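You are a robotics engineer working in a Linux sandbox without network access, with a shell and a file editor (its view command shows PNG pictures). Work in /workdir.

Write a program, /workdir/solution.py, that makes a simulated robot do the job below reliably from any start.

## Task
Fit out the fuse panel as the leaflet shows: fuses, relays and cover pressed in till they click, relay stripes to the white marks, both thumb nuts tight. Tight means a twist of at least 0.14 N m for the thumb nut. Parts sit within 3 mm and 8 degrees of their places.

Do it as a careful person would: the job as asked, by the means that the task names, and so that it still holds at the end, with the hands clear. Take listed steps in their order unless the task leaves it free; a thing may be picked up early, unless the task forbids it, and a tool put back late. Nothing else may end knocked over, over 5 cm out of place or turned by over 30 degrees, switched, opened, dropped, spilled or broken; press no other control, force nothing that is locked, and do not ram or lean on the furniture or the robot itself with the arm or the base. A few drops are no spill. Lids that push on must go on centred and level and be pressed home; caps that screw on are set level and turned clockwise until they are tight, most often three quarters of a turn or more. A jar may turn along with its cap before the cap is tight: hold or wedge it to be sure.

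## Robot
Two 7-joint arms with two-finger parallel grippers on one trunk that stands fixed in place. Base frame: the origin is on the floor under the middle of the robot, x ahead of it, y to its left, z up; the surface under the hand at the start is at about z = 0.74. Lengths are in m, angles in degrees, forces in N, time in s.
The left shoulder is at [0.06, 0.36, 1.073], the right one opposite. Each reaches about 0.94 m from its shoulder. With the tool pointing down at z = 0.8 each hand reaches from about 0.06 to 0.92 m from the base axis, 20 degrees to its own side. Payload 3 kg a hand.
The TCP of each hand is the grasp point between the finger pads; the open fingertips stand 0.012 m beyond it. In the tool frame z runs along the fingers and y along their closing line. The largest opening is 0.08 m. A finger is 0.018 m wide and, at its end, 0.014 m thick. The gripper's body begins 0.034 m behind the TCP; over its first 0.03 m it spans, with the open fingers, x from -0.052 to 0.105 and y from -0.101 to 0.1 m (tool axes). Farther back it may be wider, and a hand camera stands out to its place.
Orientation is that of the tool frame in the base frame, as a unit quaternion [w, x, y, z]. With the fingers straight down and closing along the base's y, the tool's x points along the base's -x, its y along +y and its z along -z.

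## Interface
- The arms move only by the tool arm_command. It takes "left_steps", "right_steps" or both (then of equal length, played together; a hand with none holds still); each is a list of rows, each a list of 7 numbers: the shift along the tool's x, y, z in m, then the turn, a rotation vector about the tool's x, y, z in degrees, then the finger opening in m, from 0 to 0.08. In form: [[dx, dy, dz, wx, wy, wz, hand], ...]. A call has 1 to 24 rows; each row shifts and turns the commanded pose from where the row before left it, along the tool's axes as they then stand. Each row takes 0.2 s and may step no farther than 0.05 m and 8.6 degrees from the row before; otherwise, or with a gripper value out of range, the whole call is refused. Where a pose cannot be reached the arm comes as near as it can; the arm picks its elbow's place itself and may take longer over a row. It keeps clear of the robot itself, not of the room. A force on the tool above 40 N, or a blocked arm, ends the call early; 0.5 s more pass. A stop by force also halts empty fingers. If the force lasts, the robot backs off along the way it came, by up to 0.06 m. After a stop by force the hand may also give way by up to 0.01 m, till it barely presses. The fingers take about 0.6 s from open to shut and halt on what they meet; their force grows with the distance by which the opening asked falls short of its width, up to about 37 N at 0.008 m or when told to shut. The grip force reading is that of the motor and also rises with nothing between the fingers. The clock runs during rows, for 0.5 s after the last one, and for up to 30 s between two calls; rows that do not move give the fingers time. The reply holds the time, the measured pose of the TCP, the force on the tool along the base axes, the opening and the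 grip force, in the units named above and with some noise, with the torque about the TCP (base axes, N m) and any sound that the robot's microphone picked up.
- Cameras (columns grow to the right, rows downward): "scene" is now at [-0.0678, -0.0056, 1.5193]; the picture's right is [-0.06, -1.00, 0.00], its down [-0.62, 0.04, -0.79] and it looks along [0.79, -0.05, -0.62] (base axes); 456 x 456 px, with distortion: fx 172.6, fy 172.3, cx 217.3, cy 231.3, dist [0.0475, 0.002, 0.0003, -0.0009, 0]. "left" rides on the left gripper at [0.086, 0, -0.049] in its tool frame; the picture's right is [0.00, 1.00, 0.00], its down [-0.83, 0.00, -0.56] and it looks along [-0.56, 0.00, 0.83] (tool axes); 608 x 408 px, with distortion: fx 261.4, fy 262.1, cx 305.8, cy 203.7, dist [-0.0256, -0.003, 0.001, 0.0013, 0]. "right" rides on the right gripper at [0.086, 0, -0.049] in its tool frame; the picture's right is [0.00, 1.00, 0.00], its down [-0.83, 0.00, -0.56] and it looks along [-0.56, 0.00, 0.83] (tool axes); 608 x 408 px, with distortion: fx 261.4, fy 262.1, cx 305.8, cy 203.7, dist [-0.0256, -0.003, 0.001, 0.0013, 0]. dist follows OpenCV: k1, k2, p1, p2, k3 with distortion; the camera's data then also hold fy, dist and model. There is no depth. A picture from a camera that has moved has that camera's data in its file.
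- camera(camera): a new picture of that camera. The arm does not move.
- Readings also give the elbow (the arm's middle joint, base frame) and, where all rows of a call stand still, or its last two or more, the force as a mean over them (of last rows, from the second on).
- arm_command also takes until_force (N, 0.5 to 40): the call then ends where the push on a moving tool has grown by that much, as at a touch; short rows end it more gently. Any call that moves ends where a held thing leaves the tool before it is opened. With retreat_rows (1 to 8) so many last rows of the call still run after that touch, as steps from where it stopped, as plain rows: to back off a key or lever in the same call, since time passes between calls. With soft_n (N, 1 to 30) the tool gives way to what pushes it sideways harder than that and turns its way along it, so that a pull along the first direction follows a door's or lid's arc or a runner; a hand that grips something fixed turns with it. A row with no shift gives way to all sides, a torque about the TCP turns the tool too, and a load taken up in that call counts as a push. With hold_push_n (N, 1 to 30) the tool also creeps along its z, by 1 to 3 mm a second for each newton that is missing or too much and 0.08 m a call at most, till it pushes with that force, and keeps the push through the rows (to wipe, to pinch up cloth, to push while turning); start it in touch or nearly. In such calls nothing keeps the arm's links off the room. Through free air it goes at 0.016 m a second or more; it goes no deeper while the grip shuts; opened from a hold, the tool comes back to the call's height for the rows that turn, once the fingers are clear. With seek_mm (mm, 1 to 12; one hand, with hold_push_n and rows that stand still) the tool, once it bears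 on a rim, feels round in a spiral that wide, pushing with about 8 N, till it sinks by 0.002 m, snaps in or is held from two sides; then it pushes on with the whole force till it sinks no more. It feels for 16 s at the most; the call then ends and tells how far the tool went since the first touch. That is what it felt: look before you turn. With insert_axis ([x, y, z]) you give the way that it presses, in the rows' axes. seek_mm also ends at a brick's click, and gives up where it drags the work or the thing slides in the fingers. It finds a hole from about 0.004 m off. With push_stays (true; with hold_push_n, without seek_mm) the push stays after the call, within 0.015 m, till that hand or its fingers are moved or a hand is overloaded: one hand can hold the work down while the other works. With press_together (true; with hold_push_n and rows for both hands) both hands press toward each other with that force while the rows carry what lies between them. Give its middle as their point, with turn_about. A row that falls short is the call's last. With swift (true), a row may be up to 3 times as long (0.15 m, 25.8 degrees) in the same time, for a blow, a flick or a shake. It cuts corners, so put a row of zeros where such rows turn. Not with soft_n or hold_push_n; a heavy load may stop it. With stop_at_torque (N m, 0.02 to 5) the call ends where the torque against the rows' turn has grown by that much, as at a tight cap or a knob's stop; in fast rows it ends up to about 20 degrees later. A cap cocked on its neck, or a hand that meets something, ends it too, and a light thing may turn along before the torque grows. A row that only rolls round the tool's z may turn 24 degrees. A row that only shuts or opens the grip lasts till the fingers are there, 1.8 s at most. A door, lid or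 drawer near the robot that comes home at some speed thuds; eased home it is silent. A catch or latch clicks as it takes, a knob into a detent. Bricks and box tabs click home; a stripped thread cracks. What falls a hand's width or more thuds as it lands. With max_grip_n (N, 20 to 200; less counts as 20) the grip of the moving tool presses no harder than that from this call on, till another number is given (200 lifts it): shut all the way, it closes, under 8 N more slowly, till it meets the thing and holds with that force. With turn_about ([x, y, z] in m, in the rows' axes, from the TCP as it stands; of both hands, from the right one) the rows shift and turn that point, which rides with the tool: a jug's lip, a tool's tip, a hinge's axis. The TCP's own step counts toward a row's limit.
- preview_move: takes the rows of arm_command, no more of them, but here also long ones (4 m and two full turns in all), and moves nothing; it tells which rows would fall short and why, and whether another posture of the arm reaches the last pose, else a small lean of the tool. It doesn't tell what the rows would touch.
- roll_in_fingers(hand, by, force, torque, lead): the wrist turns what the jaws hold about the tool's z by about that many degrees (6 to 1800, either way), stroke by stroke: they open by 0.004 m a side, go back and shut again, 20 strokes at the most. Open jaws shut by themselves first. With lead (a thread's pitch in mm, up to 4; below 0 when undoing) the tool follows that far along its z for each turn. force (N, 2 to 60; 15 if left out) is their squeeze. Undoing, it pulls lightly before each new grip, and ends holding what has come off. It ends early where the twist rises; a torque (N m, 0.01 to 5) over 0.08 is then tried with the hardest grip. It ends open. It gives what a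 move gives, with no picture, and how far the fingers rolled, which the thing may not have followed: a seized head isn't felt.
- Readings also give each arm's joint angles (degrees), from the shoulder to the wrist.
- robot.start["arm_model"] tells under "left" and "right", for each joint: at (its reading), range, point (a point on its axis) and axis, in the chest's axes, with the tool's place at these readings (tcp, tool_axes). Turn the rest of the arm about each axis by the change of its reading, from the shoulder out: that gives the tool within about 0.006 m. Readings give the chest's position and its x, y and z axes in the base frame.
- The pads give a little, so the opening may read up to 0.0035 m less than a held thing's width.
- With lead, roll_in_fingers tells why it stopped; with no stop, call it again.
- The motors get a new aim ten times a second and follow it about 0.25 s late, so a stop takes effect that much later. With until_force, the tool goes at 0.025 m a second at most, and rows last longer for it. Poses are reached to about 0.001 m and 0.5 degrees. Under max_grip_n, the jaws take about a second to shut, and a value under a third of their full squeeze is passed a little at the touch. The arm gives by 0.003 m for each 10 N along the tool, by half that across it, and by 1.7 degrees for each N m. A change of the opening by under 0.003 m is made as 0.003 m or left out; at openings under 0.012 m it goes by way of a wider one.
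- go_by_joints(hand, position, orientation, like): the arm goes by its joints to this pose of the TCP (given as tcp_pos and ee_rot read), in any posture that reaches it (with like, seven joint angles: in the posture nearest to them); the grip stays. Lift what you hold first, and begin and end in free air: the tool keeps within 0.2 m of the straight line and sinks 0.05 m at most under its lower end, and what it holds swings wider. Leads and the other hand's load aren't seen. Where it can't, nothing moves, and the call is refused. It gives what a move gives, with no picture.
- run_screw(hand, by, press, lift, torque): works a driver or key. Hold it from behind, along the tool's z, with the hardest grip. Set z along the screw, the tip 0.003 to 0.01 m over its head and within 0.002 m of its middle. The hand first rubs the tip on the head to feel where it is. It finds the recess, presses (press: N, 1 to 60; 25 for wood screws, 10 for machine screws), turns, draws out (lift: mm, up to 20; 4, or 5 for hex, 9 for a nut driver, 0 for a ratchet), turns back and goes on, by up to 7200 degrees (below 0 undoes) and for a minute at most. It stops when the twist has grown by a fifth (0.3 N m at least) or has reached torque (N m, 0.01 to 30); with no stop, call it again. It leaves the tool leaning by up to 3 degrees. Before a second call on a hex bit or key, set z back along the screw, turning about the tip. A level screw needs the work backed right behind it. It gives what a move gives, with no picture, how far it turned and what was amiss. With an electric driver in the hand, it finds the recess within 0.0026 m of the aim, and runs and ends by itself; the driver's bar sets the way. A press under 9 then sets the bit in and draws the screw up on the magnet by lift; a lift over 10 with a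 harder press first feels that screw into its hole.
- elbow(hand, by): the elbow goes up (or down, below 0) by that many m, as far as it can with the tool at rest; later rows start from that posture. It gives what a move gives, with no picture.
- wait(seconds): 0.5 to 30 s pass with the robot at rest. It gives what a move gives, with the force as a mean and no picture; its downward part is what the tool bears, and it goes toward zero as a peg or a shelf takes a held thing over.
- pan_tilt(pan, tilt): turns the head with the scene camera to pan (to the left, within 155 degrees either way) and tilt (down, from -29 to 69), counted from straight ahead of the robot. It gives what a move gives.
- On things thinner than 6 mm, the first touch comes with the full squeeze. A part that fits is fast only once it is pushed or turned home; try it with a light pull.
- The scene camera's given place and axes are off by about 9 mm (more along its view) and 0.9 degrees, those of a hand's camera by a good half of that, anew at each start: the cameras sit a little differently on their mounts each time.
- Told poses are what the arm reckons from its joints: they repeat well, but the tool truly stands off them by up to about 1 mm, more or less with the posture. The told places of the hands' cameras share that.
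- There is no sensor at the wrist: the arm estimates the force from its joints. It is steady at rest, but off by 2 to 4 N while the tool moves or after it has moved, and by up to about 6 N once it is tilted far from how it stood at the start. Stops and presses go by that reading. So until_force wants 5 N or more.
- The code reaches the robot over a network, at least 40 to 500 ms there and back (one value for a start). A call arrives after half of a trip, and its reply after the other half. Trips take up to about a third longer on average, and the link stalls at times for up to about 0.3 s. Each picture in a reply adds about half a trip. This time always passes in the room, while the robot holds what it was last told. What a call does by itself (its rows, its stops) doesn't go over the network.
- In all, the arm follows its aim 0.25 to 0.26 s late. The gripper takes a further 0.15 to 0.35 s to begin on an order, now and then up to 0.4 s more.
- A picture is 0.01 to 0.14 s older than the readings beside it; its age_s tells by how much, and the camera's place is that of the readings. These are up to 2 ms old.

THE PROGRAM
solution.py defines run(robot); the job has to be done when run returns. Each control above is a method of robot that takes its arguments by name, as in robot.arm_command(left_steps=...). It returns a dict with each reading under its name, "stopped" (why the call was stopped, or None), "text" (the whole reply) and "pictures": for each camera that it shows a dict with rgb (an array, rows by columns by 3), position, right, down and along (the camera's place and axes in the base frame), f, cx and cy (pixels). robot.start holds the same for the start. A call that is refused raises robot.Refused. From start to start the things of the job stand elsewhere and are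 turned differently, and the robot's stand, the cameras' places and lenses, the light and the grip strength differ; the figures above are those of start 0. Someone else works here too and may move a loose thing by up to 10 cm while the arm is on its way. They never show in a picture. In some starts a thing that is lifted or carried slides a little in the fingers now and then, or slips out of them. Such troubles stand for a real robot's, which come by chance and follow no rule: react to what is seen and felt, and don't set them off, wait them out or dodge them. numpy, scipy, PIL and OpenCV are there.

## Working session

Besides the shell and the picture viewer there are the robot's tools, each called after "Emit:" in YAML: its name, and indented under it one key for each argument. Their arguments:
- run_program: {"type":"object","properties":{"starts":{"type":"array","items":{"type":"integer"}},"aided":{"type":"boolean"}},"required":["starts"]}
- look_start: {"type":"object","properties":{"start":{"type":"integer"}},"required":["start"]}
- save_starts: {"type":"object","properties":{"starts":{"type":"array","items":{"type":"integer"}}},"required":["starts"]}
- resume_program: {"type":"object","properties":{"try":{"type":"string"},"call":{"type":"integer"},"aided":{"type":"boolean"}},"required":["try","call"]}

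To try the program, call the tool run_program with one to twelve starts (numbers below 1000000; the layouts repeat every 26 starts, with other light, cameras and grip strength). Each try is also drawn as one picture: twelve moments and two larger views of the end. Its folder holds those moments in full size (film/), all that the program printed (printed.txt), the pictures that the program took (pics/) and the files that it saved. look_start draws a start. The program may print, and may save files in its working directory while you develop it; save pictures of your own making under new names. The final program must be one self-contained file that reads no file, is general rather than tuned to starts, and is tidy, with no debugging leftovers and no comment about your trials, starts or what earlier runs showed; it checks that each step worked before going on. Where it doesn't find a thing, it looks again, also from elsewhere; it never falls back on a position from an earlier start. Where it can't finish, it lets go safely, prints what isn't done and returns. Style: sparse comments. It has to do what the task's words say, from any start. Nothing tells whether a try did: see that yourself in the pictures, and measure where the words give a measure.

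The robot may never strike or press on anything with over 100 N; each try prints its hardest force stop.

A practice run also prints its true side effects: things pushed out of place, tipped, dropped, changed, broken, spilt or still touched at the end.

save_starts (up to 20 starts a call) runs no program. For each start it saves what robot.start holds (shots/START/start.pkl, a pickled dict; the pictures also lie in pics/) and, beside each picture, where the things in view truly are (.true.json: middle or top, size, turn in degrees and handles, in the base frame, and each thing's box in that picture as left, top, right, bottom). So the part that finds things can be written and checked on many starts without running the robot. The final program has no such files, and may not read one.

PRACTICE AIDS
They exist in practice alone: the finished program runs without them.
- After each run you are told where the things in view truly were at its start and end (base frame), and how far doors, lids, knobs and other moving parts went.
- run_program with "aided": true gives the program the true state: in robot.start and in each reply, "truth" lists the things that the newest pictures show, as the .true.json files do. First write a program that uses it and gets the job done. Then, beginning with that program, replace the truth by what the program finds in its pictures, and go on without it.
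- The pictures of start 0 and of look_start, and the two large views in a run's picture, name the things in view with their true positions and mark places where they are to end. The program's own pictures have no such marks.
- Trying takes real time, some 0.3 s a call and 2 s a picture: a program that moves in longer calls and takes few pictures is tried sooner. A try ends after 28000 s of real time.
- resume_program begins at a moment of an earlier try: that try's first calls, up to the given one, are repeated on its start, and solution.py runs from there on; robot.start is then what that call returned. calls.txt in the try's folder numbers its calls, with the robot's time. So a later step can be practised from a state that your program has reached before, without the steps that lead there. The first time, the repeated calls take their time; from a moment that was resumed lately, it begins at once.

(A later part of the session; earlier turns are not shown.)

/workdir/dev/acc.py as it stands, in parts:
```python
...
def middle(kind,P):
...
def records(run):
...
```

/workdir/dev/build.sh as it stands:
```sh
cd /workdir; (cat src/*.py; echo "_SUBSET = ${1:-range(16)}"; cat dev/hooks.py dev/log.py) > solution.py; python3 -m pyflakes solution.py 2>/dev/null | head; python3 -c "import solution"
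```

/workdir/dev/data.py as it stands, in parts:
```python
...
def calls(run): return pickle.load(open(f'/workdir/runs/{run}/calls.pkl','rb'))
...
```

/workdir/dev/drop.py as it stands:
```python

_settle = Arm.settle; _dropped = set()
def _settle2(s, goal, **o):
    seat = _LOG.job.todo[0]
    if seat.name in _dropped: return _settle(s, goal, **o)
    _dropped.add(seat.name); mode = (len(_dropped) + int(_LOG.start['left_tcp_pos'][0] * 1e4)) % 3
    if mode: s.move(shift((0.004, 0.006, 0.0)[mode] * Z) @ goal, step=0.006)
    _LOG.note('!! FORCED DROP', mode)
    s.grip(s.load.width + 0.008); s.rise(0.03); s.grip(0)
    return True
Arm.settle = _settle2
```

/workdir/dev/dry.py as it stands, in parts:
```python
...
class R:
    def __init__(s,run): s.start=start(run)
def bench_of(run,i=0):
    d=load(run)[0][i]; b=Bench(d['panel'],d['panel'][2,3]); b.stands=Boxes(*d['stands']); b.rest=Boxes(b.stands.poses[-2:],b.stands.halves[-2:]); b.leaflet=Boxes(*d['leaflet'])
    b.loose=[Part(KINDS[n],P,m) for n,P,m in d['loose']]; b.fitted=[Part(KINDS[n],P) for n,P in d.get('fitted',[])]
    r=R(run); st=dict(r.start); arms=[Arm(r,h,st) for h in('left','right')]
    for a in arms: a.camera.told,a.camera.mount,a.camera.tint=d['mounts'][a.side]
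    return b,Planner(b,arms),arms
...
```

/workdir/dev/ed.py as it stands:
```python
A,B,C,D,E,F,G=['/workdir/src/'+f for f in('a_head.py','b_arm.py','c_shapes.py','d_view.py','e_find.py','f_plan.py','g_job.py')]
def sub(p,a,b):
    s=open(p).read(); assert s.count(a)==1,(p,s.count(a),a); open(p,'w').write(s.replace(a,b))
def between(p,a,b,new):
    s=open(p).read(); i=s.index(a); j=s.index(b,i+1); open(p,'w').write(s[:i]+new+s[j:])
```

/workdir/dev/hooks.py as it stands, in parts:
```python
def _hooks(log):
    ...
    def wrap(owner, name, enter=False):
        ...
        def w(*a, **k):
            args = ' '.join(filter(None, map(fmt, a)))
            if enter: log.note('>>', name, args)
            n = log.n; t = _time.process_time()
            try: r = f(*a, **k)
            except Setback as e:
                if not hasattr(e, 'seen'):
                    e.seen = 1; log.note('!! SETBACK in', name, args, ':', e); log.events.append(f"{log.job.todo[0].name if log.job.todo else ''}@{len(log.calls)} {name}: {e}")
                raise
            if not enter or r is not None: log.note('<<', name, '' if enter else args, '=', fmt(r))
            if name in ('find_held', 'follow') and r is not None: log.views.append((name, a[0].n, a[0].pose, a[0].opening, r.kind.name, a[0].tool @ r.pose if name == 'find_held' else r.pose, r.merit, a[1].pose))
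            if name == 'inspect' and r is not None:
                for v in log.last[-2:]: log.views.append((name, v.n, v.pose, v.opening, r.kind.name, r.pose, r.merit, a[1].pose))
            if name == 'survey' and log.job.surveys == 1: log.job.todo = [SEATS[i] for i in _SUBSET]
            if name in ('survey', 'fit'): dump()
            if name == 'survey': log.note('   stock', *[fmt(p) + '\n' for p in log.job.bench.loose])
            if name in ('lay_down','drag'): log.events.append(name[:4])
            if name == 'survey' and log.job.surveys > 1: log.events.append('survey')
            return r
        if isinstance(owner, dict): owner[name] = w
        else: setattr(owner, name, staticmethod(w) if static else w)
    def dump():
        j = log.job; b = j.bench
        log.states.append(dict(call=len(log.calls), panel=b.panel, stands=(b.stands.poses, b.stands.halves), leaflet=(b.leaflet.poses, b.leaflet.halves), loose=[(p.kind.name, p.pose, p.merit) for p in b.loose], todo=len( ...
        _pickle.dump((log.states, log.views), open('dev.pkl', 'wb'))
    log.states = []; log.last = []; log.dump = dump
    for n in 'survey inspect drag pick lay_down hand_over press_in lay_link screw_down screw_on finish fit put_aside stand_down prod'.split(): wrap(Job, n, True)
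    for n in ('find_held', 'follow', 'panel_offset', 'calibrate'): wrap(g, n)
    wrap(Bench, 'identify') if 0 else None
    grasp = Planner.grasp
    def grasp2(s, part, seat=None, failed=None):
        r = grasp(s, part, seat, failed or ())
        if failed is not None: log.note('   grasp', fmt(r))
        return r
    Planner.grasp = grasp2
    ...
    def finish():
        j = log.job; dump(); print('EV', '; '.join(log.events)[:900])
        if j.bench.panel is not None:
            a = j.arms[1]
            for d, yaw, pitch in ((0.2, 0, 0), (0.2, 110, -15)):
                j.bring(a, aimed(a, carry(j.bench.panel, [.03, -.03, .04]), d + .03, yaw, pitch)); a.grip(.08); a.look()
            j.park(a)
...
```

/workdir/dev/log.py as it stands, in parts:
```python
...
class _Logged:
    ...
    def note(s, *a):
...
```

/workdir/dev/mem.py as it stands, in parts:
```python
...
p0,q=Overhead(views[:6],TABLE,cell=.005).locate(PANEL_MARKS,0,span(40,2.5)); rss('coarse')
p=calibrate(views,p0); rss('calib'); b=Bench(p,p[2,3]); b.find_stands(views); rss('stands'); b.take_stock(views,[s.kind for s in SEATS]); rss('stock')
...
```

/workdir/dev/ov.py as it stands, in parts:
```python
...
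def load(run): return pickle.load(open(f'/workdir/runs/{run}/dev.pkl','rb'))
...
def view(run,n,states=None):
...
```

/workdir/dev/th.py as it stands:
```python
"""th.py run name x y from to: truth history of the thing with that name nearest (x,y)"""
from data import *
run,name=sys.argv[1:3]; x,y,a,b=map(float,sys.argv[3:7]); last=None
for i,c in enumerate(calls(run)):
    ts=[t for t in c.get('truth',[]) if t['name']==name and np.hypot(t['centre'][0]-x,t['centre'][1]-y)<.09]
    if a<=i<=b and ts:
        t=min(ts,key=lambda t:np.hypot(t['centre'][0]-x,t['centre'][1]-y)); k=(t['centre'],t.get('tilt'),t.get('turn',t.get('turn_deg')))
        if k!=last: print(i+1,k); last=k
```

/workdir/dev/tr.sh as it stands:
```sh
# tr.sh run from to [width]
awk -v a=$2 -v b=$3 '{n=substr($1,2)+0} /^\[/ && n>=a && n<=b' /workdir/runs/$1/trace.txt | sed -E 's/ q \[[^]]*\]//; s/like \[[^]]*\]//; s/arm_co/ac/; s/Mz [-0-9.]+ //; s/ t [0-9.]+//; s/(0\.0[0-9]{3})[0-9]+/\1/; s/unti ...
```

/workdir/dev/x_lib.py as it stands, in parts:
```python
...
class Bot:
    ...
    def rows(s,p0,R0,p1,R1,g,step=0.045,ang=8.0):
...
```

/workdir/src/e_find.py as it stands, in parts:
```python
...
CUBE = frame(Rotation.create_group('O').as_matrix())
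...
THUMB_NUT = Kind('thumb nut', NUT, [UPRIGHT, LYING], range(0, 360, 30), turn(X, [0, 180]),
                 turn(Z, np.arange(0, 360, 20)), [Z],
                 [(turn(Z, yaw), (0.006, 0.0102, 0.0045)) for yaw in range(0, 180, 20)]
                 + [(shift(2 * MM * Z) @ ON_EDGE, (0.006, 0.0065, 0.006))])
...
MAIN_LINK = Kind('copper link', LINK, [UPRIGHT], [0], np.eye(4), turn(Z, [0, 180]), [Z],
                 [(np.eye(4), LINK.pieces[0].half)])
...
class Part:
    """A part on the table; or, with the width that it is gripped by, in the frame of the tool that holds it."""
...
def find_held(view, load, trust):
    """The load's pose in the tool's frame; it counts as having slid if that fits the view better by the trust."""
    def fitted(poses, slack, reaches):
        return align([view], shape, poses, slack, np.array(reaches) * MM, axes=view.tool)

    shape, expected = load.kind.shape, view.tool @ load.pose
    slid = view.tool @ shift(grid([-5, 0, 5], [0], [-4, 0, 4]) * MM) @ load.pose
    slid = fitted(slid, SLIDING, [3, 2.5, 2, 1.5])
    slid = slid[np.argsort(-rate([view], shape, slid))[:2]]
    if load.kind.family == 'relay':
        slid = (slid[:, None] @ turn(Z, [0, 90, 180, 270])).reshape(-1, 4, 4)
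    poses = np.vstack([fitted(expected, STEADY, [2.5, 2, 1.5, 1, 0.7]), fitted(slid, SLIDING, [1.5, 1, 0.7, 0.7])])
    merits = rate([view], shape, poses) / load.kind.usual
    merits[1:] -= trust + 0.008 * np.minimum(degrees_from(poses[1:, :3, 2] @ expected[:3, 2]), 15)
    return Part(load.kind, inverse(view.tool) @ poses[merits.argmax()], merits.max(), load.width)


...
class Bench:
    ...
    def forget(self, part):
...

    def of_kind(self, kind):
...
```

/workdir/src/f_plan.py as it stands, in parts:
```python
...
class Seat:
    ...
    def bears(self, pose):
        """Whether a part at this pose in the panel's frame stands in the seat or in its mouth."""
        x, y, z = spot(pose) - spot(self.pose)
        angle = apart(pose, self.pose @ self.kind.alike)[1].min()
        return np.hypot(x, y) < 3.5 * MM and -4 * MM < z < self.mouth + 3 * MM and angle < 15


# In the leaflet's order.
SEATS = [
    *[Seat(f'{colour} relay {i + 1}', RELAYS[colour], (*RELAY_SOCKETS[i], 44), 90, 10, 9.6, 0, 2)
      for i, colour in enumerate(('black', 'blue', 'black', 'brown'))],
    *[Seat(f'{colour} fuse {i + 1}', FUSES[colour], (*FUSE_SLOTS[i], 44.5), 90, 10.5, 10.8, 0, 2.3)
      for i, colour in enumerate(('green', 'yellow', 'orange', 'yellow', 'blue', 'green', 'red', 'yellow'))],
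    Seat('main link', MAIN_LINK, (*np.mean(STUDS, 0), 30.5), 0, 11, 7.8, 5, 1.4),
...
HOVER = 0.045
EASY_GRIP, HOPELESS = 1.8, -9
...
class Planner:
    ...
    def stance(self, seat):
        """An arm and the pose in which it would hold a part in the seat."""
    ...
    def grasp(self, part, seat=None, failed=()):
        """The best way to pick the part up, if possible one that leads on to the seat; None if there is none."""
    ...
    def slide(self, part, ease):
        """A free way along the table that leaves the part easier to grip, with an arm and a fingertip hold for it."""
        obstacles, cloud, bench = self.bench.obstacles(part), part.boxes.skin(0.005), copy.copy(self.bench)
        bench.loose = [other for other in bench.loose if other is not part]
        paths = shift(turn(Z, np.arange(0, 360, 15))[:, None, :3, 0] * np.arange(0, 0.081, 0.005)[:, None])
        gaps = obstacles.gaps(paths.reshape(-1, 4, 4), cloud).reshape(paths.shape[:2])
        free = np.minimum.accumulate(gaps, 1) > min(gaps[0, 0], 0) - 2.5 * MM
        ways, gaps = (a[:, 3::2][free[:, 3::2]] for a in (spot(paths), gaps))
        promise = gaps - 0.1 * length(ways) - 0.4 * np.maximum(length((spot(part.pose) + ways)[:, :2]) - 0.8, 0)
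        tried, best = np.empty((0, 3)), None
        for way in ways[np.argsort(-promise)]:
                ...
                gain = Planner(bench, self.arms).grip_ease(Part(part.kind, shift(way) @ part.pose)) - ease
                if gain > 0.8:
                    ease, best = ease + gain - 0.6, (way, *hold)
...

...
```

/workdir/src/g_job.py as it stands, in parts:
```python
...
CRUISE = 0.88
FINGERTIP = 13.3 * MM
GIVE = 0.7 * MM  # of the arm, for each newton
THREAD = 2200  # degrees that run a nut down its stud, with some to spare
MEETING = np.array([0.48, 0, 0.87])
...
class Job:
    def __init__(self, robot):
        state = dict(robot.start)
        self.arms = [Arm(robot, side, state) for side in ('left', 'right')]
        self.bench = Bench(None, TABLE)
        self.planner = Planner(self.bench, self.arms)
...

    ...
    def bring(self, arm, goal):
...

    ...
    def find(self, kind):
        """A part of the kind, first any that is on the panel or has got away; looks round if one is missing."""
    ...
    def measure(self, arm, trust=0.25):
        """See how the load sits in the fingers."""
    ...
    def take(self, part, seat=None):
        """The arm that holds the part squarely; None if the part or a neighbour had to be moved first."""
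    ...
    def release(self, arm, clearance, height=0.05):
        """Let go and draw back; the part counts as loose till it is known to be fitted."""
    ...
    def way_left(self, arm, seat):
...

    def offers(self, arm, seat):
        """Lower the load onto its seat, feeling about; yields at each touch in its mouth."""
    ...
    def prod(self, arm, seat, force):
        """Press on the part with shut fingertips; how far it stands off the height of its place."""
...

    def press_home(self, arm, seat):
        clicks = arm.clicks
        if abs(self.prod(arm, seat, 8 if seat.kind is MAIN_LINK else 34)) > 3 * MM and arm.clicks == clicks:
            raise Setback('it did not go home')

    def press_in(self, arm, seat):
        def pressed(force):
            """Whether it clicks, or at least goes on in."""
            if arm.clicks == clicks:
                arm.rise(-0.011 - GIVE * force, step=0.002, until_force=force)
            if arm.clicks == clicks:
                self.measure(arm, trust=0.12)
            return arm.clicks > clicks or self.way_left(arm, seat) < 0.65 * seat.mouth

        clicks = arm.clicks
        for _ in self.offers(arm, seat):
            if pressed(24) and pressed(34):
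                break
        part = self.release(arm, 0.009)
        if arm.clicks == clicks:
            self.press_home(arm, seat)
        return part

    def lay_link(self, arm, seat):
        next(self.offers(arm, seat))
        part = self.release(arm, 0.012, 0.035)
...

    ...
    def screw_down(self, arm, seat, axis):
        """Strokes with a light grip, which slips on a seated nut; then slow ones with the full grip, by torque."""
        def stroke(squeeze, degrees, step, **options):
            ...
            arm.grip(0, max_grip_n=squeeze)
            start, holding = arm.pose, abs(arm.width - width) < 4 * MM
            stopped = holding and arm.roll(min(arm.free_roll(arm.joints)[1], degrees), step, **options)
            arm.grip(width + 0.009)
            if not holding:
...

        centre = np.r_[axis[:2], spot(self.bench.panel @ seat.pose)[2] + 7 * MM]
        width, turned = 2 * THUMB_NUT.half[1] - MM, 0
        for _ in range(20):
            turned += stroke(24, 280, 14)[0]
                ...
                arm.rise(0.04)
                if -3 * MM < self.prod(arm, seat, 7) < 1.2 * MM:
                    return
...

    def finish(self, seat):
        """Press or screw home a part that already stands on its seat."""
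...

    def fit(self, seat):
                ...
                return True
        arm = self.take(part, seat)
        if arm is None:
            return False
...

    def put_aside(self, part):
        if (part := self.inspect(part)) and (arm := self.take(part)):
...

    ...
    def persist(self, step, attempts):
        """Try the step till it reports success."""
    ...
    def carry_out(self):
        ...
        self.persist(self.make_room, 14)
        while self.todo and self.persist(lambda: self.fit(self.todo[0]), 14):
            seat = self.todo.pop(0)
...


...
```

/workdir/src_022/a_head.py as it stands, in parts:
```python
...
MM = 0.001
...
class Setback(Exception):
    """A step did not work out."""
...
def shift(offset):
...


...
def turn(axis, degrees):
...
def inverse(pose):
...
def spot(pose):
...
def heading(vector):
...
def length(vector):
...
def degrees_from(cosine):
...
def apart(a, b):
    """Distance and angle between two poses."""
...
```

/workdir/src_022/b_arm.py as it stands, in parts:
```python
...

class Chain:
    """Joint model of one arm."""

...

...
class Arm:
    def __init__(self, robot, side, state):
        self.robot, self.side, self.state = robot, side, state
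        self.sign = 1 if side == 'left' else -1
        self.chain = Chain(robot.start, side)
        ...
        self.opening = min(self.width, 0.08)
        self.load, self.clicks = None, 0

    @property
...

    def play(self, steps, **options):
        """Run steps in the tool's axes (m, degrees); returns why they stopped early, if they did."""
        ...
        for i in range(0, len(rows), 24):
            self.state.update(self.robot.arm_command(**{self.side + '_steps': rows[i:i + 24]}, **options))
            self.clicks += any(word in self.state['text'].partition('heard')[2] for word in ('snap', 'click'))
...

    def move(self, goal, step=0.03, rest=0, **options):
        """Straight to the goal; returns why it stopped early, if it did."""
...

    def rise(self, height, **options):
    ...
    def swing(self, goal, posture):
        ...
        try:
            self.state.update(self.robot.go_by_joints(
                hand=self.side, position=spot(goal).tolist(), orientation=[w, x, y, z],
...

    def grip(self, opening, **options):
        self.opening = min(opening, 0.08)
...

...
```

```bash
cd /workdir/dev; cat > /tmp/e.py <<'E'
from ed import *
sub(B,"""    def __init__(self, robot, side, state):
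        self.robot, self.side, self.state = robot, side, state
""","""    def __init__(self, robot, side, state, sounds):
        self.robot, self.side, self.state, self.sounds = robot, side, state, sounds
""")
sub(B,"        self.load, self.clicks = None, 0\n","        self.load = None\n")
sub(B,"""    def play(self, steps, **options):""",'''    def note(self, reply):
        """Take in the readings and sounds; why the call stopped early, if it did."""
        self.state.update(reply)
        heard = reply['text'].partition('heard')[2]
        self.sounds.update(sound for word, sound in SOUNDS.items() if word in heard)
        return reply['stopped']

    def play(self, steps, **options):''')
between(B,"            self.state.update(self.robot.arm_command(","    def move(","""            if stopped := self.note(self.robot.arm_command(**{self.side + '_steps': rows[i:i + 24]}, **options)):
                return stopped

""")
between(B,"            self.state.update(self.robot.go_by_joints(","    def grip(","""            return not self.note(self.robot.go_by_joints(
                hand=self.side, position=spot(goal).tolist(), orientation=[w, x, y, z],
                like=np.degrees(posture).tolist()))
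        except self.robot.Refused:
            return False

""")
sub(B,"""class Chain:""","""SOUNDS = {'snap': 'click', 'click': 'click', 'pop': 'pop'}


class Chain:""")
sub(G,"""        state = dict(robot.start)
        self.arms = [Arm(robot, side, state) for side in ('left', 'right')]
""","""        state, self.sounds = dict(robot.start), set()
        self.arms = [Arm(robot, side, state, self.sounds) for side in ('left', 'right')]
""")
sub(G,"FINGERTIP = 13.3 * MM","FINGERTIP = 12.3 * MM")
between(G,"    def press_home(","    def lay_link",'''    def press_home(self, arm, seat):
        """A relay has to click, for on its side it is just as tall; other parts may pass by their height."""
        height = self.prod(arm, seat, 8 if seat.kind is MAIN_LINK else 34)
        if 'click' not in self.sounds and (seat.kind.family == 'relay' or abs(height) > 2 * MM):
            raise Setback('it did not go home')

    def press_in(self, arm, seat):
        def pressed(force):
            """Whether it clicks, or at least goes on in."""
            if 'click' not in self.sounds:
                arm.rise(-0.011 - GIVE * force, step=0.002, until_force=force)
            if 'click' not in self.sounds:
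                self.measure(arm, trust=0.12)
            return 'click' in self.sounds or self.way_left(arm, seat) < 0.65 * seat.mouth

        self.sounds.discard('click')
        for _ in self.offers(arm, seat):
            if pressed(24) and pressed(34):
                break
        part = self.release(arm, 0.009)
        if 'click' not in self.sounds:
            self.press_home(arm, seat)
        return part

''')
sub(G,"if -3 * MM < self.prod(arm, seat, 7) < 1.2 * MM:","if abs(self.prod(arm, seat, 7)) < 2 * MM:")
between(G,"    def finish(self, seat):","        arm = self.take(part, seat)\n",'''    def stand_over(self, seat):
        arm, tool = self.planner.stance(seat)
        self.bring(arm, shift(HOVER * Z) @ tool)
        return arm

    def finish(self, seat):
        """Press or screw home a part that is thought to stand on its seat already; whether that worked."""
        bench = self.bench
        for part in bench.of_kind(seat.kind):
            if seat.bears(inverse(bench.panel) @ part.pose):
                with contextlib.suppress(Setback):
                    arm = self.stand_over(seat)
                    if seat.kind is THUMB_NUT:
                        self.prod(arm, seat, 7)
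                        arm.grip(NUT_WIDTH + 0.009)
                        self.screw_down(arm, seat, spot(bench.panel @ seat.pose))
                    else:
                        self.press_home(arm, seat)
                    bench.forget(part)
                    return True
        return False

    def fit(self, seat):
        if self.finish(seat):
            return True
        planner, part = self.planner, self.find(seat.kind)
        if self.finish(seat):
            return True
''')
sub(G,"        width, turned = 2 * THUMB_NUT.half[1] - MM, 0\n","        turned = 0\n")
sub(G,"abs(arm.width - width) < 4 * MM","abs(arm.width - NUT_WIDTH) < 4 * MM")
s=open(G).read().replace("arm.grip(width + 0.009)","arm.grip(NUT_WIDTH + 0.009)"); open(G,'w').write(s)
sub(G,"THREAD = 2200","NUT_WIDTH = 19.5 * MM\nTHREAD = 2200")
sub(G,"""    def put_aside(self, part):""",'''    def recheck(self):
        """Feel which of the fitted parts has come out again."""
        for seat in SEATS:
            if seat not in self.todo and seat.kind.family in ('fuse', 'relay'):
                with contextlib.suppress(Setback):
                    if self.prod(self.stand_over(seat), seat, 34) < -2 * MM:
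                        self.todo.append(seat)
        self.sounds.clear()
        self.take_note()

    def take_note(self):
        self.todo.sort(key=SEATS.index)
        self.bench.fitted = [Part(seat.kind, self.bench.panel @ seat.pose) for seat in SEATS if seat not in self.todo]

    def fit_next(self):
        if 'pop' in self.sounds:
            self.recheck()
        if not self.fit(self.todo[0]):
            return False
        self.todo, self.failed_grips = self.todo[1:], []
        self.sounds.discard('click')
        self.take_note()
        return True

    def put_aside(self, part):''')
between(G,"        while self.todo and self.persist(lambda","\n\ndef run","""        while self.todo:
            if not self.persist(self.fit_next, 14):
                return
""")
between(F,"        x, y, z = spot(pose) - spot(self.pose)","\n\n# In the leaflet","""        x, y, z = spot(pose) - spot(self.pose)
        sideways, upward = {'link': (2 * MM, 2.5 * MM), 'nut': (3.5 * MM, 13 * MM)}.get(self.kind.family, (0.01, 0.014))
        angle = apart(pose, self.pose @ self.kind.alike)[1].min()
        return np.hypot(x, y) < sideways and -0.01 < z < upward and angle < 15
""")
sub(F,"if gain > 0.8:","if gain > 0.8 or ease == HOPELESS:")
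sub(E,"slid = (slid[:, None] @ turn(Z, [0, 90, 180, 270])).reshape(-1, 4, 4)","slid = np.vstack([slid[0] @ CUBE, slid[1] @ turn(Z, [0, 90, 180, 270])])")
sub('/workdir/dev/dry.py',"Arm(r,h,st)","Arm(r,h,st,set())")
sub('/workdir/dev/hooks.py',"            if name == 'survey' and log.job.surveys == 1: log.job.todo = [SEATS[i] for i in _SUBSET]\n","            if name == 'survey' and log.job.surveys == 1: SEATS[:] = [SEATS[i] for i in _SUBSET]; log.job.todo = list(SEATS)\n")
sub('/workdir/dev/hooks.py',"screw_on finish fit","screw_on recheck stand_over fit")
E
./py /tmp/e.py; grep -n "Arm(" *.py | grep -v "set()" | cut -c1-120 | head; cat > hh.py <<'E'
"""hh.py family runs: redo logged find_held with the current code; list errors"""
import os; os.environ['OMP_NUM_THREADS']=os.environ['OPENBLAS_NUM_THREADS']='1'
from acc import *
fam=sys.argv[1]; out=[]; bad=[]
for run in map(os.path.basename,sys.argv[2:]):
    if not os.path.exists(f'/workdir/runs/{run}/calls.pkl'): continue
    S=load(run)[0]
    for r in records(run):
        k,t=r['kind'],r['t']
        if r['name']!='find_held' or k.family!=fam: continue
        v=view(run,r['n'],S); p=find_held(v,Part(k,r['prior']),.25); P=v.tool@p.pose
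        e,e0=[length(middle(k,Q)-t['centre'])*1e3 for Q in(P,r['P'])]; a,a0=[abs(degrees_from(-Q[2,2])-t['tilt']) for Q in(P,r['P'])]
        out.append((e,e0,a,a0,p.merit,r['m']))
        if max(e,e0)>3.5 or max(a,a0)>8 or apart(P,r['P'])[1]>30 or p.merit<.2: bad.append(f"{run[1:3]}/{run[9:]}#{r['n']} e{e:.0f}({e0:.0f}) a{a:.0f}({a0:.0f}) d{apart(P,r['P'])[1]:.0f} m{p.merit:.2f}({r['m']:.2f})")
o=np.array(out); print(len(o),'median',np.median(o,0),'p10',np.percentile(o[:,4:],10,axis=0)); print('; '.join(bad)[:1800])
E
(./py hh.py relay ../runs/02[1-3]_start* > /tmp/a.txt &  ./py hh.py nut ../runs/02[1-3]_start* > /tmp/b.txt; wait); cat /tmp/a.txt /tmp/b.txt
```

```text
bench.py:8:    r=R(f'013_start{s}'); st=dict(r.start); arms=[Arm(r,h,st) for h in('left','right')]
mem.py:11:st=dict(R.start); arms=[Arm(R,h,st) for h in('left','right')]; pl=Planner(b,arms)
srv.py:19:    r=R(runof(s)); st=dict(r.start); return [Arm(r,h,st) for h in('left','right')]
t_survey.py:7:    state=dict(robot.start); arms=[Arm(robot,h,state) for h in('left','right')]
249 median [1.35 1.34 0.58 0.61 0.76 0.76] p10 [0.4  0.37]
22/13#76 e1(1) a0(0) d0 m-0.17(-0.17); 22/16#36 e1(1) a2(2) d0 m0.18(0.18); 22/2#27 e1(1) a3(3) d0 m0.19(0.19); 23/0#127 e248(248) a43(43) d0 m0.54(0.54); 23/0#128 e247(247) a43(43) d0 m0.73(0.73); 23/0#136 e247(247) a44(44) d0 m0.53(0.53); 23/0#137 e247(247) a44(44) d0 m0.86(0.86); 23/0#141 e250(250) a44(44) d0 m0.56(0.56); 23/0#142 e250(250) a44(44) d0 m0.71(0.71); 23/0#146 e247(247) a44(44) d0 m0.47(0.47); 23/0#147 e247(247) a44(44) d0 m0.82(0.82); 23/0#187 e250(250) a44(44) d0 m0.53(0.53); 23/0#188 e251(251) a44(44) d0 m0.73(0.73); 23/0#216 e247(247) a44(44) d0 m0.55(0.55); 23/0#217 e247(247) a44(44) d0 m0.91(0.91); 23/0#243 e251(251) a44(44) d0 m0.56(0.56); 23/0#244 e250(250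) a44(44) d0 m0.73(0.73); 23/0#248 e248(248) a44(44) d0 m0.52(0.52); 23/0#249 e249(249) a44(44) d0 m0.88(0.88); 23/0#271 e252(252) a44(44) d0 m0.50(0.50); 23/0#272 e252(252) a44(44) d0 m0.76(0.76); 23/4#36 e3(6) a8(12) d95 m0.56(0.32); 23/4#37 e7(6) a33(12) d91 m0.40(0.23); 23/4#38 e2(8) a2(102) d128 m0.85(0.24); 23/4#39 e1(9) a0(83) d180 m0.42(0.24); 23/4#40 e1(9) a1(84) d180 m0.40(0.35); 23/4#64 e1(1) a1(1) d0 m0.20(0.20)
53 median [2.25 2.37 0.86 0.86 0.67 0.54] p10 [0.03 0.1 ]
23/4#219 e2(3) a9(32) d23 m0.45(0.27); 23/4#220 e4(3) a17(36) d19 m0.42(0.31); 23/4#221 e4(4) a20(21) d0 m0.30(0.42); 23/4#242 e4(4) a90(90) d0 m0.03(0.13); 23/4#243 e4(4) a90(90) d0 m0.03(0.11); 23/4#244 e5(5) a89(89) d0 m0.01(0.08); 23/4#245 e3(3) a89(89) d0 m0.03(0.09); 23/4#246 e4(4) a89(89) d0 m-0.01(0.08); 23/4#247 e4(4) a89(89) d0 m0.03(0.12); 23/4#248 e4(4) a87(87) d0 m0.06(0.15); 23/4#249 e4(4) a87(87) d0 m0.06(0.15); 23/4#250 e4(4) a87(87) d0 m0.14(0.22); 23/4#251 e4(4) a87(87) d0 m0.16(0.25); 23/4#252 e4(4) a86(86) d0 m0.11(0.21); 23/4#262 e4(4) a89(89) d0 m0.06(0.09); 23/4#263 e4(3) a89(77) d12 m-0.01(0.03); 23/4#264 e3(3) a88(88) d0 m0.03(0.10); 23/4#265 e4(4) a88(88) d0 m0.08(0.12); 23/4#266 e4(4) a88(88) d0 m0.14(0.17); 23/4#267 e4(4) a88(88) d0 m0.13(0.15); 23/4#268 e4(4) a87(87) d0 m0.08(0.09); 23/4#269 e4(4) a87(87) d0 m0.10(0.11); 23/4#270 e4(4) a87(87) d0 m0.11(0.12); 23/4#271 e3(3) a87(87) d0 m0.10(0.11); 23/4#272 e4(4) a87(87) d0 m0.11(0.12)
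```

```bash
cd /workdir/dev; sed -i 's/Arm(\([rR]\|robot\),h,\(st\|state\))/Arm(\1,h,\2,set())/' bench.py mem.py srv.py t_survey.py; cat > /tmp/t.py <<'E'
from dry import *
S=load('023_start6')[0]; b,pl,arms=bench_of('023_start6',len(S)-2); p=b.of_kind(MAIN_LINK)[0]
print(spot(p.pose),pl.grasp(p)); r=pl.slide(p,HOPELESS); print(r and (r[0],r[1].side,spot(r[2]),r[2][:3,2]))
for s in SEATS:
    b.fitted=[Part(q.kind,b.panel@q.pose) for q in SEATS[:SEATS.index(s)]]; a,t=pl.stance(s); print(s.name[:7],a.side[0],round(heading(-t[:3,0])),end='; ')
E
./py /tmp/t.py; time timeout 560 ./py srv.py 2>&1 | cut -c1-250
```

```text
[ 0.66 -0.06  0.78] None
(array([ 0.02, -0.07,  0.  ]), 'right', array([ 0.66, -0.07,  0.8 ]), array([ 0.,  0., -1.]))
black r l -90; blue re l -90; black r l -90; brown r l -90; green f l -90; yellow  l -90; orange  l -90; yellow  l -90; blue fu l -90; green f l -90; red fus l -90; yellow  r 90; main li r 0; thumb n r -160; thumb n r -160; fuse co l -90; 0: n16 34s 
1: n16 35s 
2: n16 36s yellow fuse [760  57 744] m0.75 d4.0
3: n16 39s 
4: n16 30s 
5: n16 36s blue fuse [763 104 753] m0.72 d3.6
6: n16 38s 
7: n16 40s 
8: n16 36s 
9: n16 39s 
10: n16 38s 
11: n16 39s 
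12: n16 37s 
13: n16 38s 
14: n16 38s 
15: n16 36s 
16: n16 37s 
17: n16 36s thumb nut [ 426 -227  746] m0.53 d0.7 | yellow fuse [616 216 744] m0.52 d0.6
18: n16 37s 
19: n16 34s 
20: n16 28s 
21: n16 30s 
22: n16 35s green fuse [694 173 763] m0.51 d0.9
23: n16 33s 
24: n16 38s 
25: n16 41s 
real	7m56.025s
user	15m26.432s
sys	0m1.773s
```

```bash
cd /workdir; sed -i "s/print('EV', '; '.join(log.events)\[:900\])/print('EV', '; '.join(e for e in log.events if not ('_dropped' in g and 'slipped' in e and '_in: ' in e))[:700])/" dev/hooks.py; sh dev/build.sh; cat dev/drop.py >> solution.py; python3 -c "import solution"
```

```text
(no output)
```

Emit:
run_program:
  starts: [0,6,7,8,9,10]
  aided: true

```text
start 0: the program ran to its end; ended at 2425 s after 1344 calls; force stops 1, the hardest at 43 N; side effects: none; picture: runs/024_start0/film.png
truly, at the start (base frame, m): copper link middle [0.556, -0.226, 0.755], turned 7.0 degrees; green fuse middle [0.492, 0.102, 0.744], turned -103.0 degrees; yellow fuse middle [0.795, 0.011, 0.749], turned -16.0 degrees; orange fuse middle [0.525, 0.2, 0.744], turned -134.0 degrees; yellow fuse middle [0.45, -0.047, 0.744], turned -106.0 degrees; blue fuse middle [0.464, 0.201, 0.744], turned 6.0 degrees; green fuse middle [0.53, -0.112, 0.744], turned 139.0 degrees; red fuse middle [0.491, 0.023, 0.744], turned 84.0 degrees; yellow fuse middle [0.552, 0.069, 0.744], turned 139.0 degrees; black relay middle [0.796, -0.27, 0.753], turned -111.0 degrees; blue relay middle [0.814, -0.154, 0.753], turned 15.0 degrees; black relay middle [0.674, -0.44, 0.753], turned 157.0 degrees; brown relay middle [0.879, -0.38, 0.753], turned -90.0 degrees; thumb nut middle [0.533, -0.365, 0.746], turned -87.0 degrees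; thumb nut middle [0.768, -0.4, 0.746], turned 92.0 degrees; fuse cover middle [0.668, 0.388, 0.76], turned -3.0 degrees
truly, at the end (base frame, m): copper link middle [0.666, -0.167, 0.77], turned -90.0 degrees; green fuse middle [0.631, 0.052, 0.778], turned -90.0 degrees; yellow fuse middle [0.631, -0.102, 0.779], turned 90.0 degrees; orange fuse middle [0.63, 0.008, 0.779], turned 90.0 degrees; yellow fuse middle [0.631, -0.014, 0.779], turned -90.0 degrees; blue fuse middle [0.63, -0.036, 0.779], turned 90.0 degrees; green fuse middle [0.631, -0.058, 0.779], turned 90.0 degrees; red fuse middle [0.63, -0.08, 0.778], turned 90.0 degrees; yellow fuse middle [0.63, 0.03, 0.779], turned 90.0 degrees; black relay middle [0.708, -0.047, 0.778], turned -90.0 degrees; blue relay middle [0.708, 0.003, 0.778], turned -90.0 degrees; black relay middle [0.707, 0.053, 0.778], turned -90.0 degrees; brown relay middle [0.708, -0.097, 0.778], turned -90.0 degrees; thumb nut middle [0.639, -0.167, 0.778], turned 92.0 degrees; thumb nut middle [0.691, -0.167, 0.778], turned -137.0 degrees; fuse cover middle [0.63, -0.025, 0.781], turned -90.0 degrees
The panel is fitted out.
EV lay_; black relay 3@165 pick: it has moved; lay_; green fuse 6@728 pick: it has moved; lay_; lay_; main link@999 lay_link: it slipped out of the fingers; survey; thumb nut 1@1103 screw_on: it slipped out of the fingers; thumb nut 2@1208 screw_on: it slipped out of the fingers

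start 6: the program ran to its end; ended at 2722 s after 1370 calls; force stops 4, the hardest at 42 N; side effects: none; picture: runs/024_start6/film.png
truly, at the start (base frame, m): copper link middle [0.457, -0.141, 0.755], turned 7.0 degrees; green fuse middle [0.547, 0.095, 0.744], turned -103.0 degrees; yellow fuse middle [0.483, 0.098, 0.744], turned 116.0 degrees; orange fuse middle [0.778, 0.123, 0.75], turned 176.0 degrees; yellow fuse middle [0.514, 0.173, 0.744], turned -104.0 degrees; blue fuse middle [0.706, 0.485, 0.744], turned -179.0 degrees; green fuse middle [0.527, 0.296, 0.744], turned 3.0 degrees; red fuse middle [0.421, 0.278, 0.744], turned 99.0 degrees; yellow fuse middle [0.743, 0.253, 0.744], turned -35.0 degrees; black relay middle [0.781, -0.113, 0.753], turned -42.0 degrees; blue relay middle [0.52, -0.256, 0.753], turned 174.0 degrees; black relay middle [0.786, -0.011, 0.759], turned -25.0 degrees; brown relay middle [0.775, -0.381, 0.753], turned -126.0 degrees; thumb nut middle [0.598, -0.133, 0.746], turned 12.0 degrees; thumb nut middle [0.677, -0.447, 0.746], turned -147.0 degrees; fuse cover middle [0.864, 0.351, 0.76], turned -139.0 degrees
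truly, at the end (base frame, m): copper link middle [0.666, -0.067, 0.77], turned -91.0 degrees; green fuse middle [0.631, 0.152, 0.779], turned -90.0 degrees; yellow fuse middle [0.631, 0.13, 0.779], turned 90.0 degrees; orange fuse middle [0.631, 0.108, 0.779], turned 90.0 degrees; yellow fuse middle [0.631, 0.086, 0.779], turned 90.0 degrees; blue fuse middle [0.63, 0.064, 0.779], turned 90.0 degrees; green fuse middle [0.631, 0.042, 0.779], turned 90.0 degrees; red fuse middle [0.631, 0.02, 0.779], turned 90.0 degrees; yellow fuse middle [0.631, -0.002, 0.779], turned -90.0 degrees; black relay middle [0.708, 0.053, 0.778], turned -90.0 degrees; blue relay middle [0.708, 0.103, 0.778], turned -90.0 degrees; black relay middle [0.708, 0.153, 0.778], turned -90.0 degrees; brown relay middle [0.708, 0.003, 0.778], turned -90.0 degrees; thumb nut middle [0.691, -0.067, 0.778], turned 118.0 degrees; thumb nut middle [0.639, -0.067, 0.778], turned 12.0 degrees; fuse cover middle [0.63, 0.075, 0.781], turned -90.0 degrees
The panel is fitted out.
EV lay_; lay_; blue relay 2@146 pick: it has moved; lay_; lay_; lay_; lay_; main link@1068 lay_link: it slipped out of the fingers; thumb nut 1@1112 screw_on: it slipped out of the fingers; thumb nut 2@1217 screw_on: it slipped out of the fingers

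start 7: the program ran to its end; ended at 2167 s after 1161 calls; force stops 3, the hardest at 66 N; side effects: none; picture: runs/024_start7/film.png
truly, at the start (base frame, m): copper link middle [0.577, -0.276, 0.755], turned 3.0 degrees; green fuse middle [0.827, 0.072, 0.744], turned -108.0 degrees; yellow fuse middle [0.751, 0.156, 0.744], turned -2.0 degrees; orange fuse middle [0.656, 0.173, 0.746], turned -78.0 degrees; yellow fuse middle [0.488, 0.224, 0.744], turned 71.0 degrees; blue fuse middle [0.542, 0.038, 0.744], turned -103.0 degrees; green fuse middle [0.424, 0.066, 0.744], turned 110.0 degrees; red fuse middle [0.777, 0.389, 0.744], turned 131.0 degrees; yellow fuse middle [0.788, -0.024, 0.75], turned -5.0 degrees; black relay middle [0.801, -0.152, 0.753], turned -54.0 degrees; blue relay middle [0.846, -0.267, 0.753], turned -132.0 degrees; black relay middle [0.471, -0.072, 0.753], turned -171.0 degrees; brown relay middle [0.702, -0.381, 0.753], turned -94.0 degrees; thumb nut middle [0.541, -0.381, 0.746], turned 30.0 degrees; thumb nut middle [0.504, -0.026, 0.746], turned -172.0 degrees; fuse cover middle [0.93, 0.301, 0.76], turned -169.0 degrees
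truly, at the end (base frame, m): copper link middle [0.577, -0.276, 0.755], turned 3.0 degrees; green fuse middle [0.631, -0.008, 0.779], turned 90.0 degrees; yellow fuse middle [0.63, 0.08, 0.779], turned 90.0 degrees; orange fuse middle [0.63, 0.058, 0.779], turned 90.0 degrees; yellow fuse middle [0.631, 0.036, 0.779], turned 90.0 degrees; blue fuse middle [0.63, 0.014, 0.779], turned 90.0 degrees; green fuse middle [0.631, 0.102, 0.779], turned -90.0 degrees; red fuse middle [0.63, -0.03, 0.779], turned 90.0 degrees; yellow fuse middle [0.758, -0.005, 0.744], turned -178.0 degrees; black relay middle [0.708, 0.003, 0.778], turned -90.0 degrees; blue relay middle [0.708, 0.053, 0.778], turned -90.0 degrees; black relay middle [0.708, 0.103, 0.778], turned -90.0 degrees; brown relay middle [0.708, -0.047, 0.778], turned -90.0 degrees; thumb nut middle [0.541, -0.381, 0.746], turned 30.0 degrees; thumb nut middle [0.504, -0.026, 0.746], turned -172.0 degrees; fuse cover middle [0.93, 0.301, 0.76], turned -169.0 degrees
Not done: yellow fuse 8, main link, thumb nut 1, thumb nut 2, fuse cover
EV lay_; orange fuse 3@395 pick: the jaws missed it; lay_; lay_; lay_; green fuse 6@715 pick: it slipped out of the fingers; green fuse 6@742 pick: the jaws missed it; lay_; green fuse 6@916 press_in: it did not go home; yellow fuse 8@1034 lay_down: it slipped out of the fingers; drag; yellow fuse 8@1063 fit: there is no room to grip it; drag; yellow fuse 8@1085 fit: there is no room to grip it; yellow fuse 8@1092 fit: there is no room to grip it; yellow fuse 8@1099 fit: there is no room to grip it; yellow fuse 8@1106 fit: there is no room to grip it; yellow fuse 8@1113 fit: there is no room to grip it; yellow fuse 8@1120 fit: there is no room to grip it; yellow fuse 8@1127 fit: there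 is no roo

start 8: the program ran to its end; ended at 2513 s after 1449 calls; force stops 2, the hardest at 46 N; side effects: none; picture: runs/024_start8/film.png
truly, at the start (base frame, m): copper link middle [0.577, -0.283, 0.755], turned -29.0 degrees; green fuse middle [0.577, 0.402, 0.744], turned 116.0 degrees; yellow fuse middle [0.649, 0.111, 0.744], turned 61.0 degrees; orange fuse middle [0.503, -0.092, 0.744], turned 153.0 degrees; yellow fuse middle [0.778, 0.306, 0.744], turned 101.0 degrees; blue fuse middle [0.534, -0.033, 0.744], turned -66.0 degrees; green fuse middle [0.706, 0.352, 0.744], turned 180.0 degrees; red fuse middle [0.818, 0.11, 0.744], turned 74.0 degrees; yellow fuse middle [0.534, 0.106, 0.744], turned 144.0 degrees; black relay middle [0.494, -0.401, 0.753], turned -142.0 degrees; blue relay middle [0.506, -0.165, 0.753], turned -1.0 degrees; black relay middle [0.813, -0.242, 0.753], turned 153.0 degrees; brown relay middle [0.657, -0.544, 0.753], turned 107.0 degrees; thumb nut middle [0.75, -0.431, 0.746], turned -83.0 degrees; thumb nut middle [0.804, -0.193, 0.746], turned 67.0 degrees; fuse cover middle [0.87, 0.197, 0.76], turned -2.0 degrees
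truly, at the end (base frame, m): copper link middle [0.666, -0.167, 0.77], turned -89.0 degrees; green fuse middle [0.631, -0.058, 0.779], turned -90.0 degrees; yellow fuse middle [0.63, -0.102, 0.778], turned -90.0 degrees; orange fuse middle [0.631, 0.008, 0.779], turned -90.0 degrees; yellow fuse middle [0.631, -0.014, 0.779], turned -90.0 degrees; blue fuse middle [0.631, -0.036, 0.779], turned -90.0 degrees; green fuse middle [0.631, 0.052, 0.779], turned 90.0 degrees; red fuse middle [0.631, -0.08, 0.779], turned -90.0 degrees; yellow fuse middle [0.63, 0.03, 0.779], turned 90.0 degrees; black relay middle [0.708, 0.053, 0.778], turned -90.0 degrees; blue relay middle [0.708, 0.003, 0.778], turned -90.0 degrees; black relay middle [0.708, -0.047, 0.778], turned -90.0 degrees; brown relay middle [0.708, -0.097, 0.778], turned -90.0 degrees; thumb nut middle [0.691, -0.167, 0.778], turned 81.0 degrees; thumb nut middle [0.639, -0.167, 0.778], turned -107.0 degrees; fuse cover middle [0.63, -0.025, 0.781], turned -90.0 degrees
The panel is fitted out.
EV green fuse 1@230 pick: it has moved; lay_; survey; lay_; survey; survey; blue fuse 5@779 pick: it has moved; lay_; lay_; main link@1115 lay_link: it slipped out of the fingers; thumb nut 1@1160 screw_on: it slipped out of the fingers; thumb nut 2@1265 screw_on: it slipped out of the fingers; survey

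start 9: the program ran to its end; ended at 1745 s after 1001 calls; force stops 0; side effects: none; picture: runs/024_start9/film.png
truly, at the start (base frame, m): copper link middle [0.584, -0.19, 0.755], turned 12.0 degrees; green fuse middle [0.5, -0.007, 0.744], turned -100.0 degrees; yellow fuse middle [0.62, 0.539, 0.744], turned 40.0 degrees; orange fuse middle [0.505, 0.461, 0.744], turned -76.0 degrees; yellow fuse middle [0.437, 0.361, 0.744], turned -136.0 degrees; blue fuse middle [0.449, 0.042, 0.744], turned 72.0 degrees; green fuse middle [0.885, 0.295, 0.744], turned 79.0 degrees; red fuse middle [0.666, 0.213, 0.744], turned 58.0 degrees; yellow fuse middle [0.499, 0.229, 0.744], turned 116.0 degrees; black relay middle [0.472, -0.076, 0.753], turned 113.0 degrees; blue relay middle [0.803, -0.091, 0.753], turned 9.0 degrees; black relay middle [0.829, -0.211, 0.753], turned -83.0 degrees; brown relay middle [0.783, 0.087, 0.761], turned -5.0 degrees; thumb nut middle [0.486, -0.196, 0.746], turned -39.0 degrees; thumb nut middle [0.382, -0.179, 0.746], turned -31.0 degrees; fuse cover middle [0.77, 0.338, 0.76], turned -88.0 degrees
truly, at the end (base frame, m): copper link middle [0.584, -0.19, 0.755], turned 12.0 degrees; green fuse middle [0.631, 0.152, 0.779], turned -90.0 degrees; yellow fuse middle [0.629, 0.109, 0.802], turned -90.0 degrees; orange fuse middle [0.631, 0.108, 0.779], turned -90.0 degrees; yellow fuse middle [0.631, 0.086, 0.779], turned 90.0 degrees; blue fuse middle [0.631, 0.064, 0.779], turned 90.0 degrees; green fuse middle [0.916, 0.277, 0.744], turned 139.0 degrees; red fuse middle [0.666, 0.213, 0.744], turned 58.0 degrees; black relay middle [0.708, 0.153, 0.778], turned -90.0 degrees; blue relay middle [0.708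, 0.103, 0.778], turned -90.0 degrees; black relay middle [0.708, 0.053, 0.778], turned -90.0 degrees; brown relay middle [0.708, 0.003, 0.778], turned -90.0 degrees; thumb nut middle [0.486, -0.196, 0.746], turned -39.0 degrees; thumb nut middle [0.382, -0.179, 0.746], turned -31.0 degrees; fuse cover middle [0.46, -0.021, 0.76], turned -90.0 degrees; fuse holder middle [0.645, 0.335, 0.749], turned -90.0 degrees
Not done: green fuse 6, red fuse 7, yellow fuse 8, main link, thumb nut 1, thumb nut 2, fuse cover
EV lay_; lay_; orange fuse 3@435 pick: the fingers met something on their way down; lay_; survey; lay_; green fuse 6@799 pick: the jaws missed it; green fuse 6@824 pick: the jaws missed it; green fuse 6@832 inspect: it is out of reach; survey; green fuse 6@892 fit: there is no room to grip it; green fuse 6@900 fit: there is no room to grip it; green fuse 6@908 fit: there is no room to grip it; green fuse 6@916 fit: there is no room to grip it; green fuse 6@924 fit: there is no room to grip it; green fuse 6@932 fit: there is no room to grip it; green fuse 6@940 fit: there is no room to grip it; green fuse 6@948 fit: there is no room to grip it; green fuse 6@956 fit: there is no room to grip it;

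start 10: the program ran to its end; ended at 2507 s after 1510 calls; force stops 2, the hardest at 40 N; side effects: none; picture: runs/024_start10/film.png
truly, at the start (base frame, m): copper link middle [0.512, -0.129, 0.755], turned 17.0 degrees; green fuse middle [0.564, 0.159, 0.744], turned -29.0 degrees; yellow fuse middle [0.93, 0.259, 0.744], turned -10.0 degrees; orange fuse middle [0.47, 0.215, 0.744], turned 39.0 degrees; yellow fuse middle [0.866, 0.221, 0.744], turned -44.0 degrees; blue fuse middle [0.726, 0.156, 0.744], turned 163.0 degrees; green fuse middle [0.613, 0.391, 0.744], turned 73.0 degrees; red fuse middle [0.79, 0.183, 0.744], turned 127.0 degrees; yellow fuse middle [0.539, 0.276, 0.744], turned 98.0 degrees; black relay middle [0.641, -0.271, 0.753], turned 77.0 degrees; blue relay middle [0.63, -0.33, 0.753], turned 49.0 degrees; black relay middle [0.856, -0.223, 0.753], turned -114.0 degrees; brown relay middle [0.699, -0.376, 0.753], turned -31.0 degrees; thumb nut middle [0.856, -0.455, 0.746], turned 91.0 degrees; thumb nut middle [0.545, -0.251, 0.746], turned -10.0 degrees; fuse cover middle [0.795, 0.318, 0.76], turned -87.0 degrees
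truly, at the end (base frame, m): copper link middle [0.716, -0.117, 0.77], turned -89.0 degrees; green fuse middle [0.681, -0.008, 0.779], turned 90.0 degrees; yellow fuse middle [0.68, 0.036, 0.778], turned 90.0 degrees; orange fuse middle [0.681, 0.058, 0.778], turned 90.0 degrees; yellow fuse middle [0.681, -0.052, 0.778], turned 90.0 degrees; blue fuse middle [0.681, 0.014, 0.779], turned -90.0 degrees; green fuse middle [0.681, 0.102, 0.779], turned 90.0 degrees; red fuse middle [0.681, -0.03, 0.779], turned 90.0 degrees; yellow fuse middle [0.681, 0.08, 0.779], turned 90.0 degrees; black relay middle [0.758, 0.103, 0.778], turned -90.0 degrees; blue relay middle [0.758, 0.053, 0.778], turned -90.0 degrees; black relay middle [0.758, 0.003, 0.778], turned -90.0 degrees; brown relay middle [0.758, -0.047, 0.778], turned -90.0 degrees; thumb nut middle [0.741, -0.117, 0.778], turned -128.0 degrees; thumb nut middle [0.689, -0.117, 0.778], turned 137.0 degrees; fuse cover middle [0.68, 0.025, 0.781], turned -90.0 degrees
The panel is fitted out.
EV black relay 1@54 pick: it has moved; lay_; green fuse 1@341 hand_over: it slipped out of the fingers; lay_; lay_; lay_; lay_; green fuse 6@870 press_in: it sits badly in the fingers; lay_; main link@1047 lay_link: it slipped out of the fingers; survey; thumb nut 1@1151 screw_on: it slipped out of the fingers; survey; lay_; thumb nut 2@1333 screw_on: it slipped out of the fingers; survey
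```

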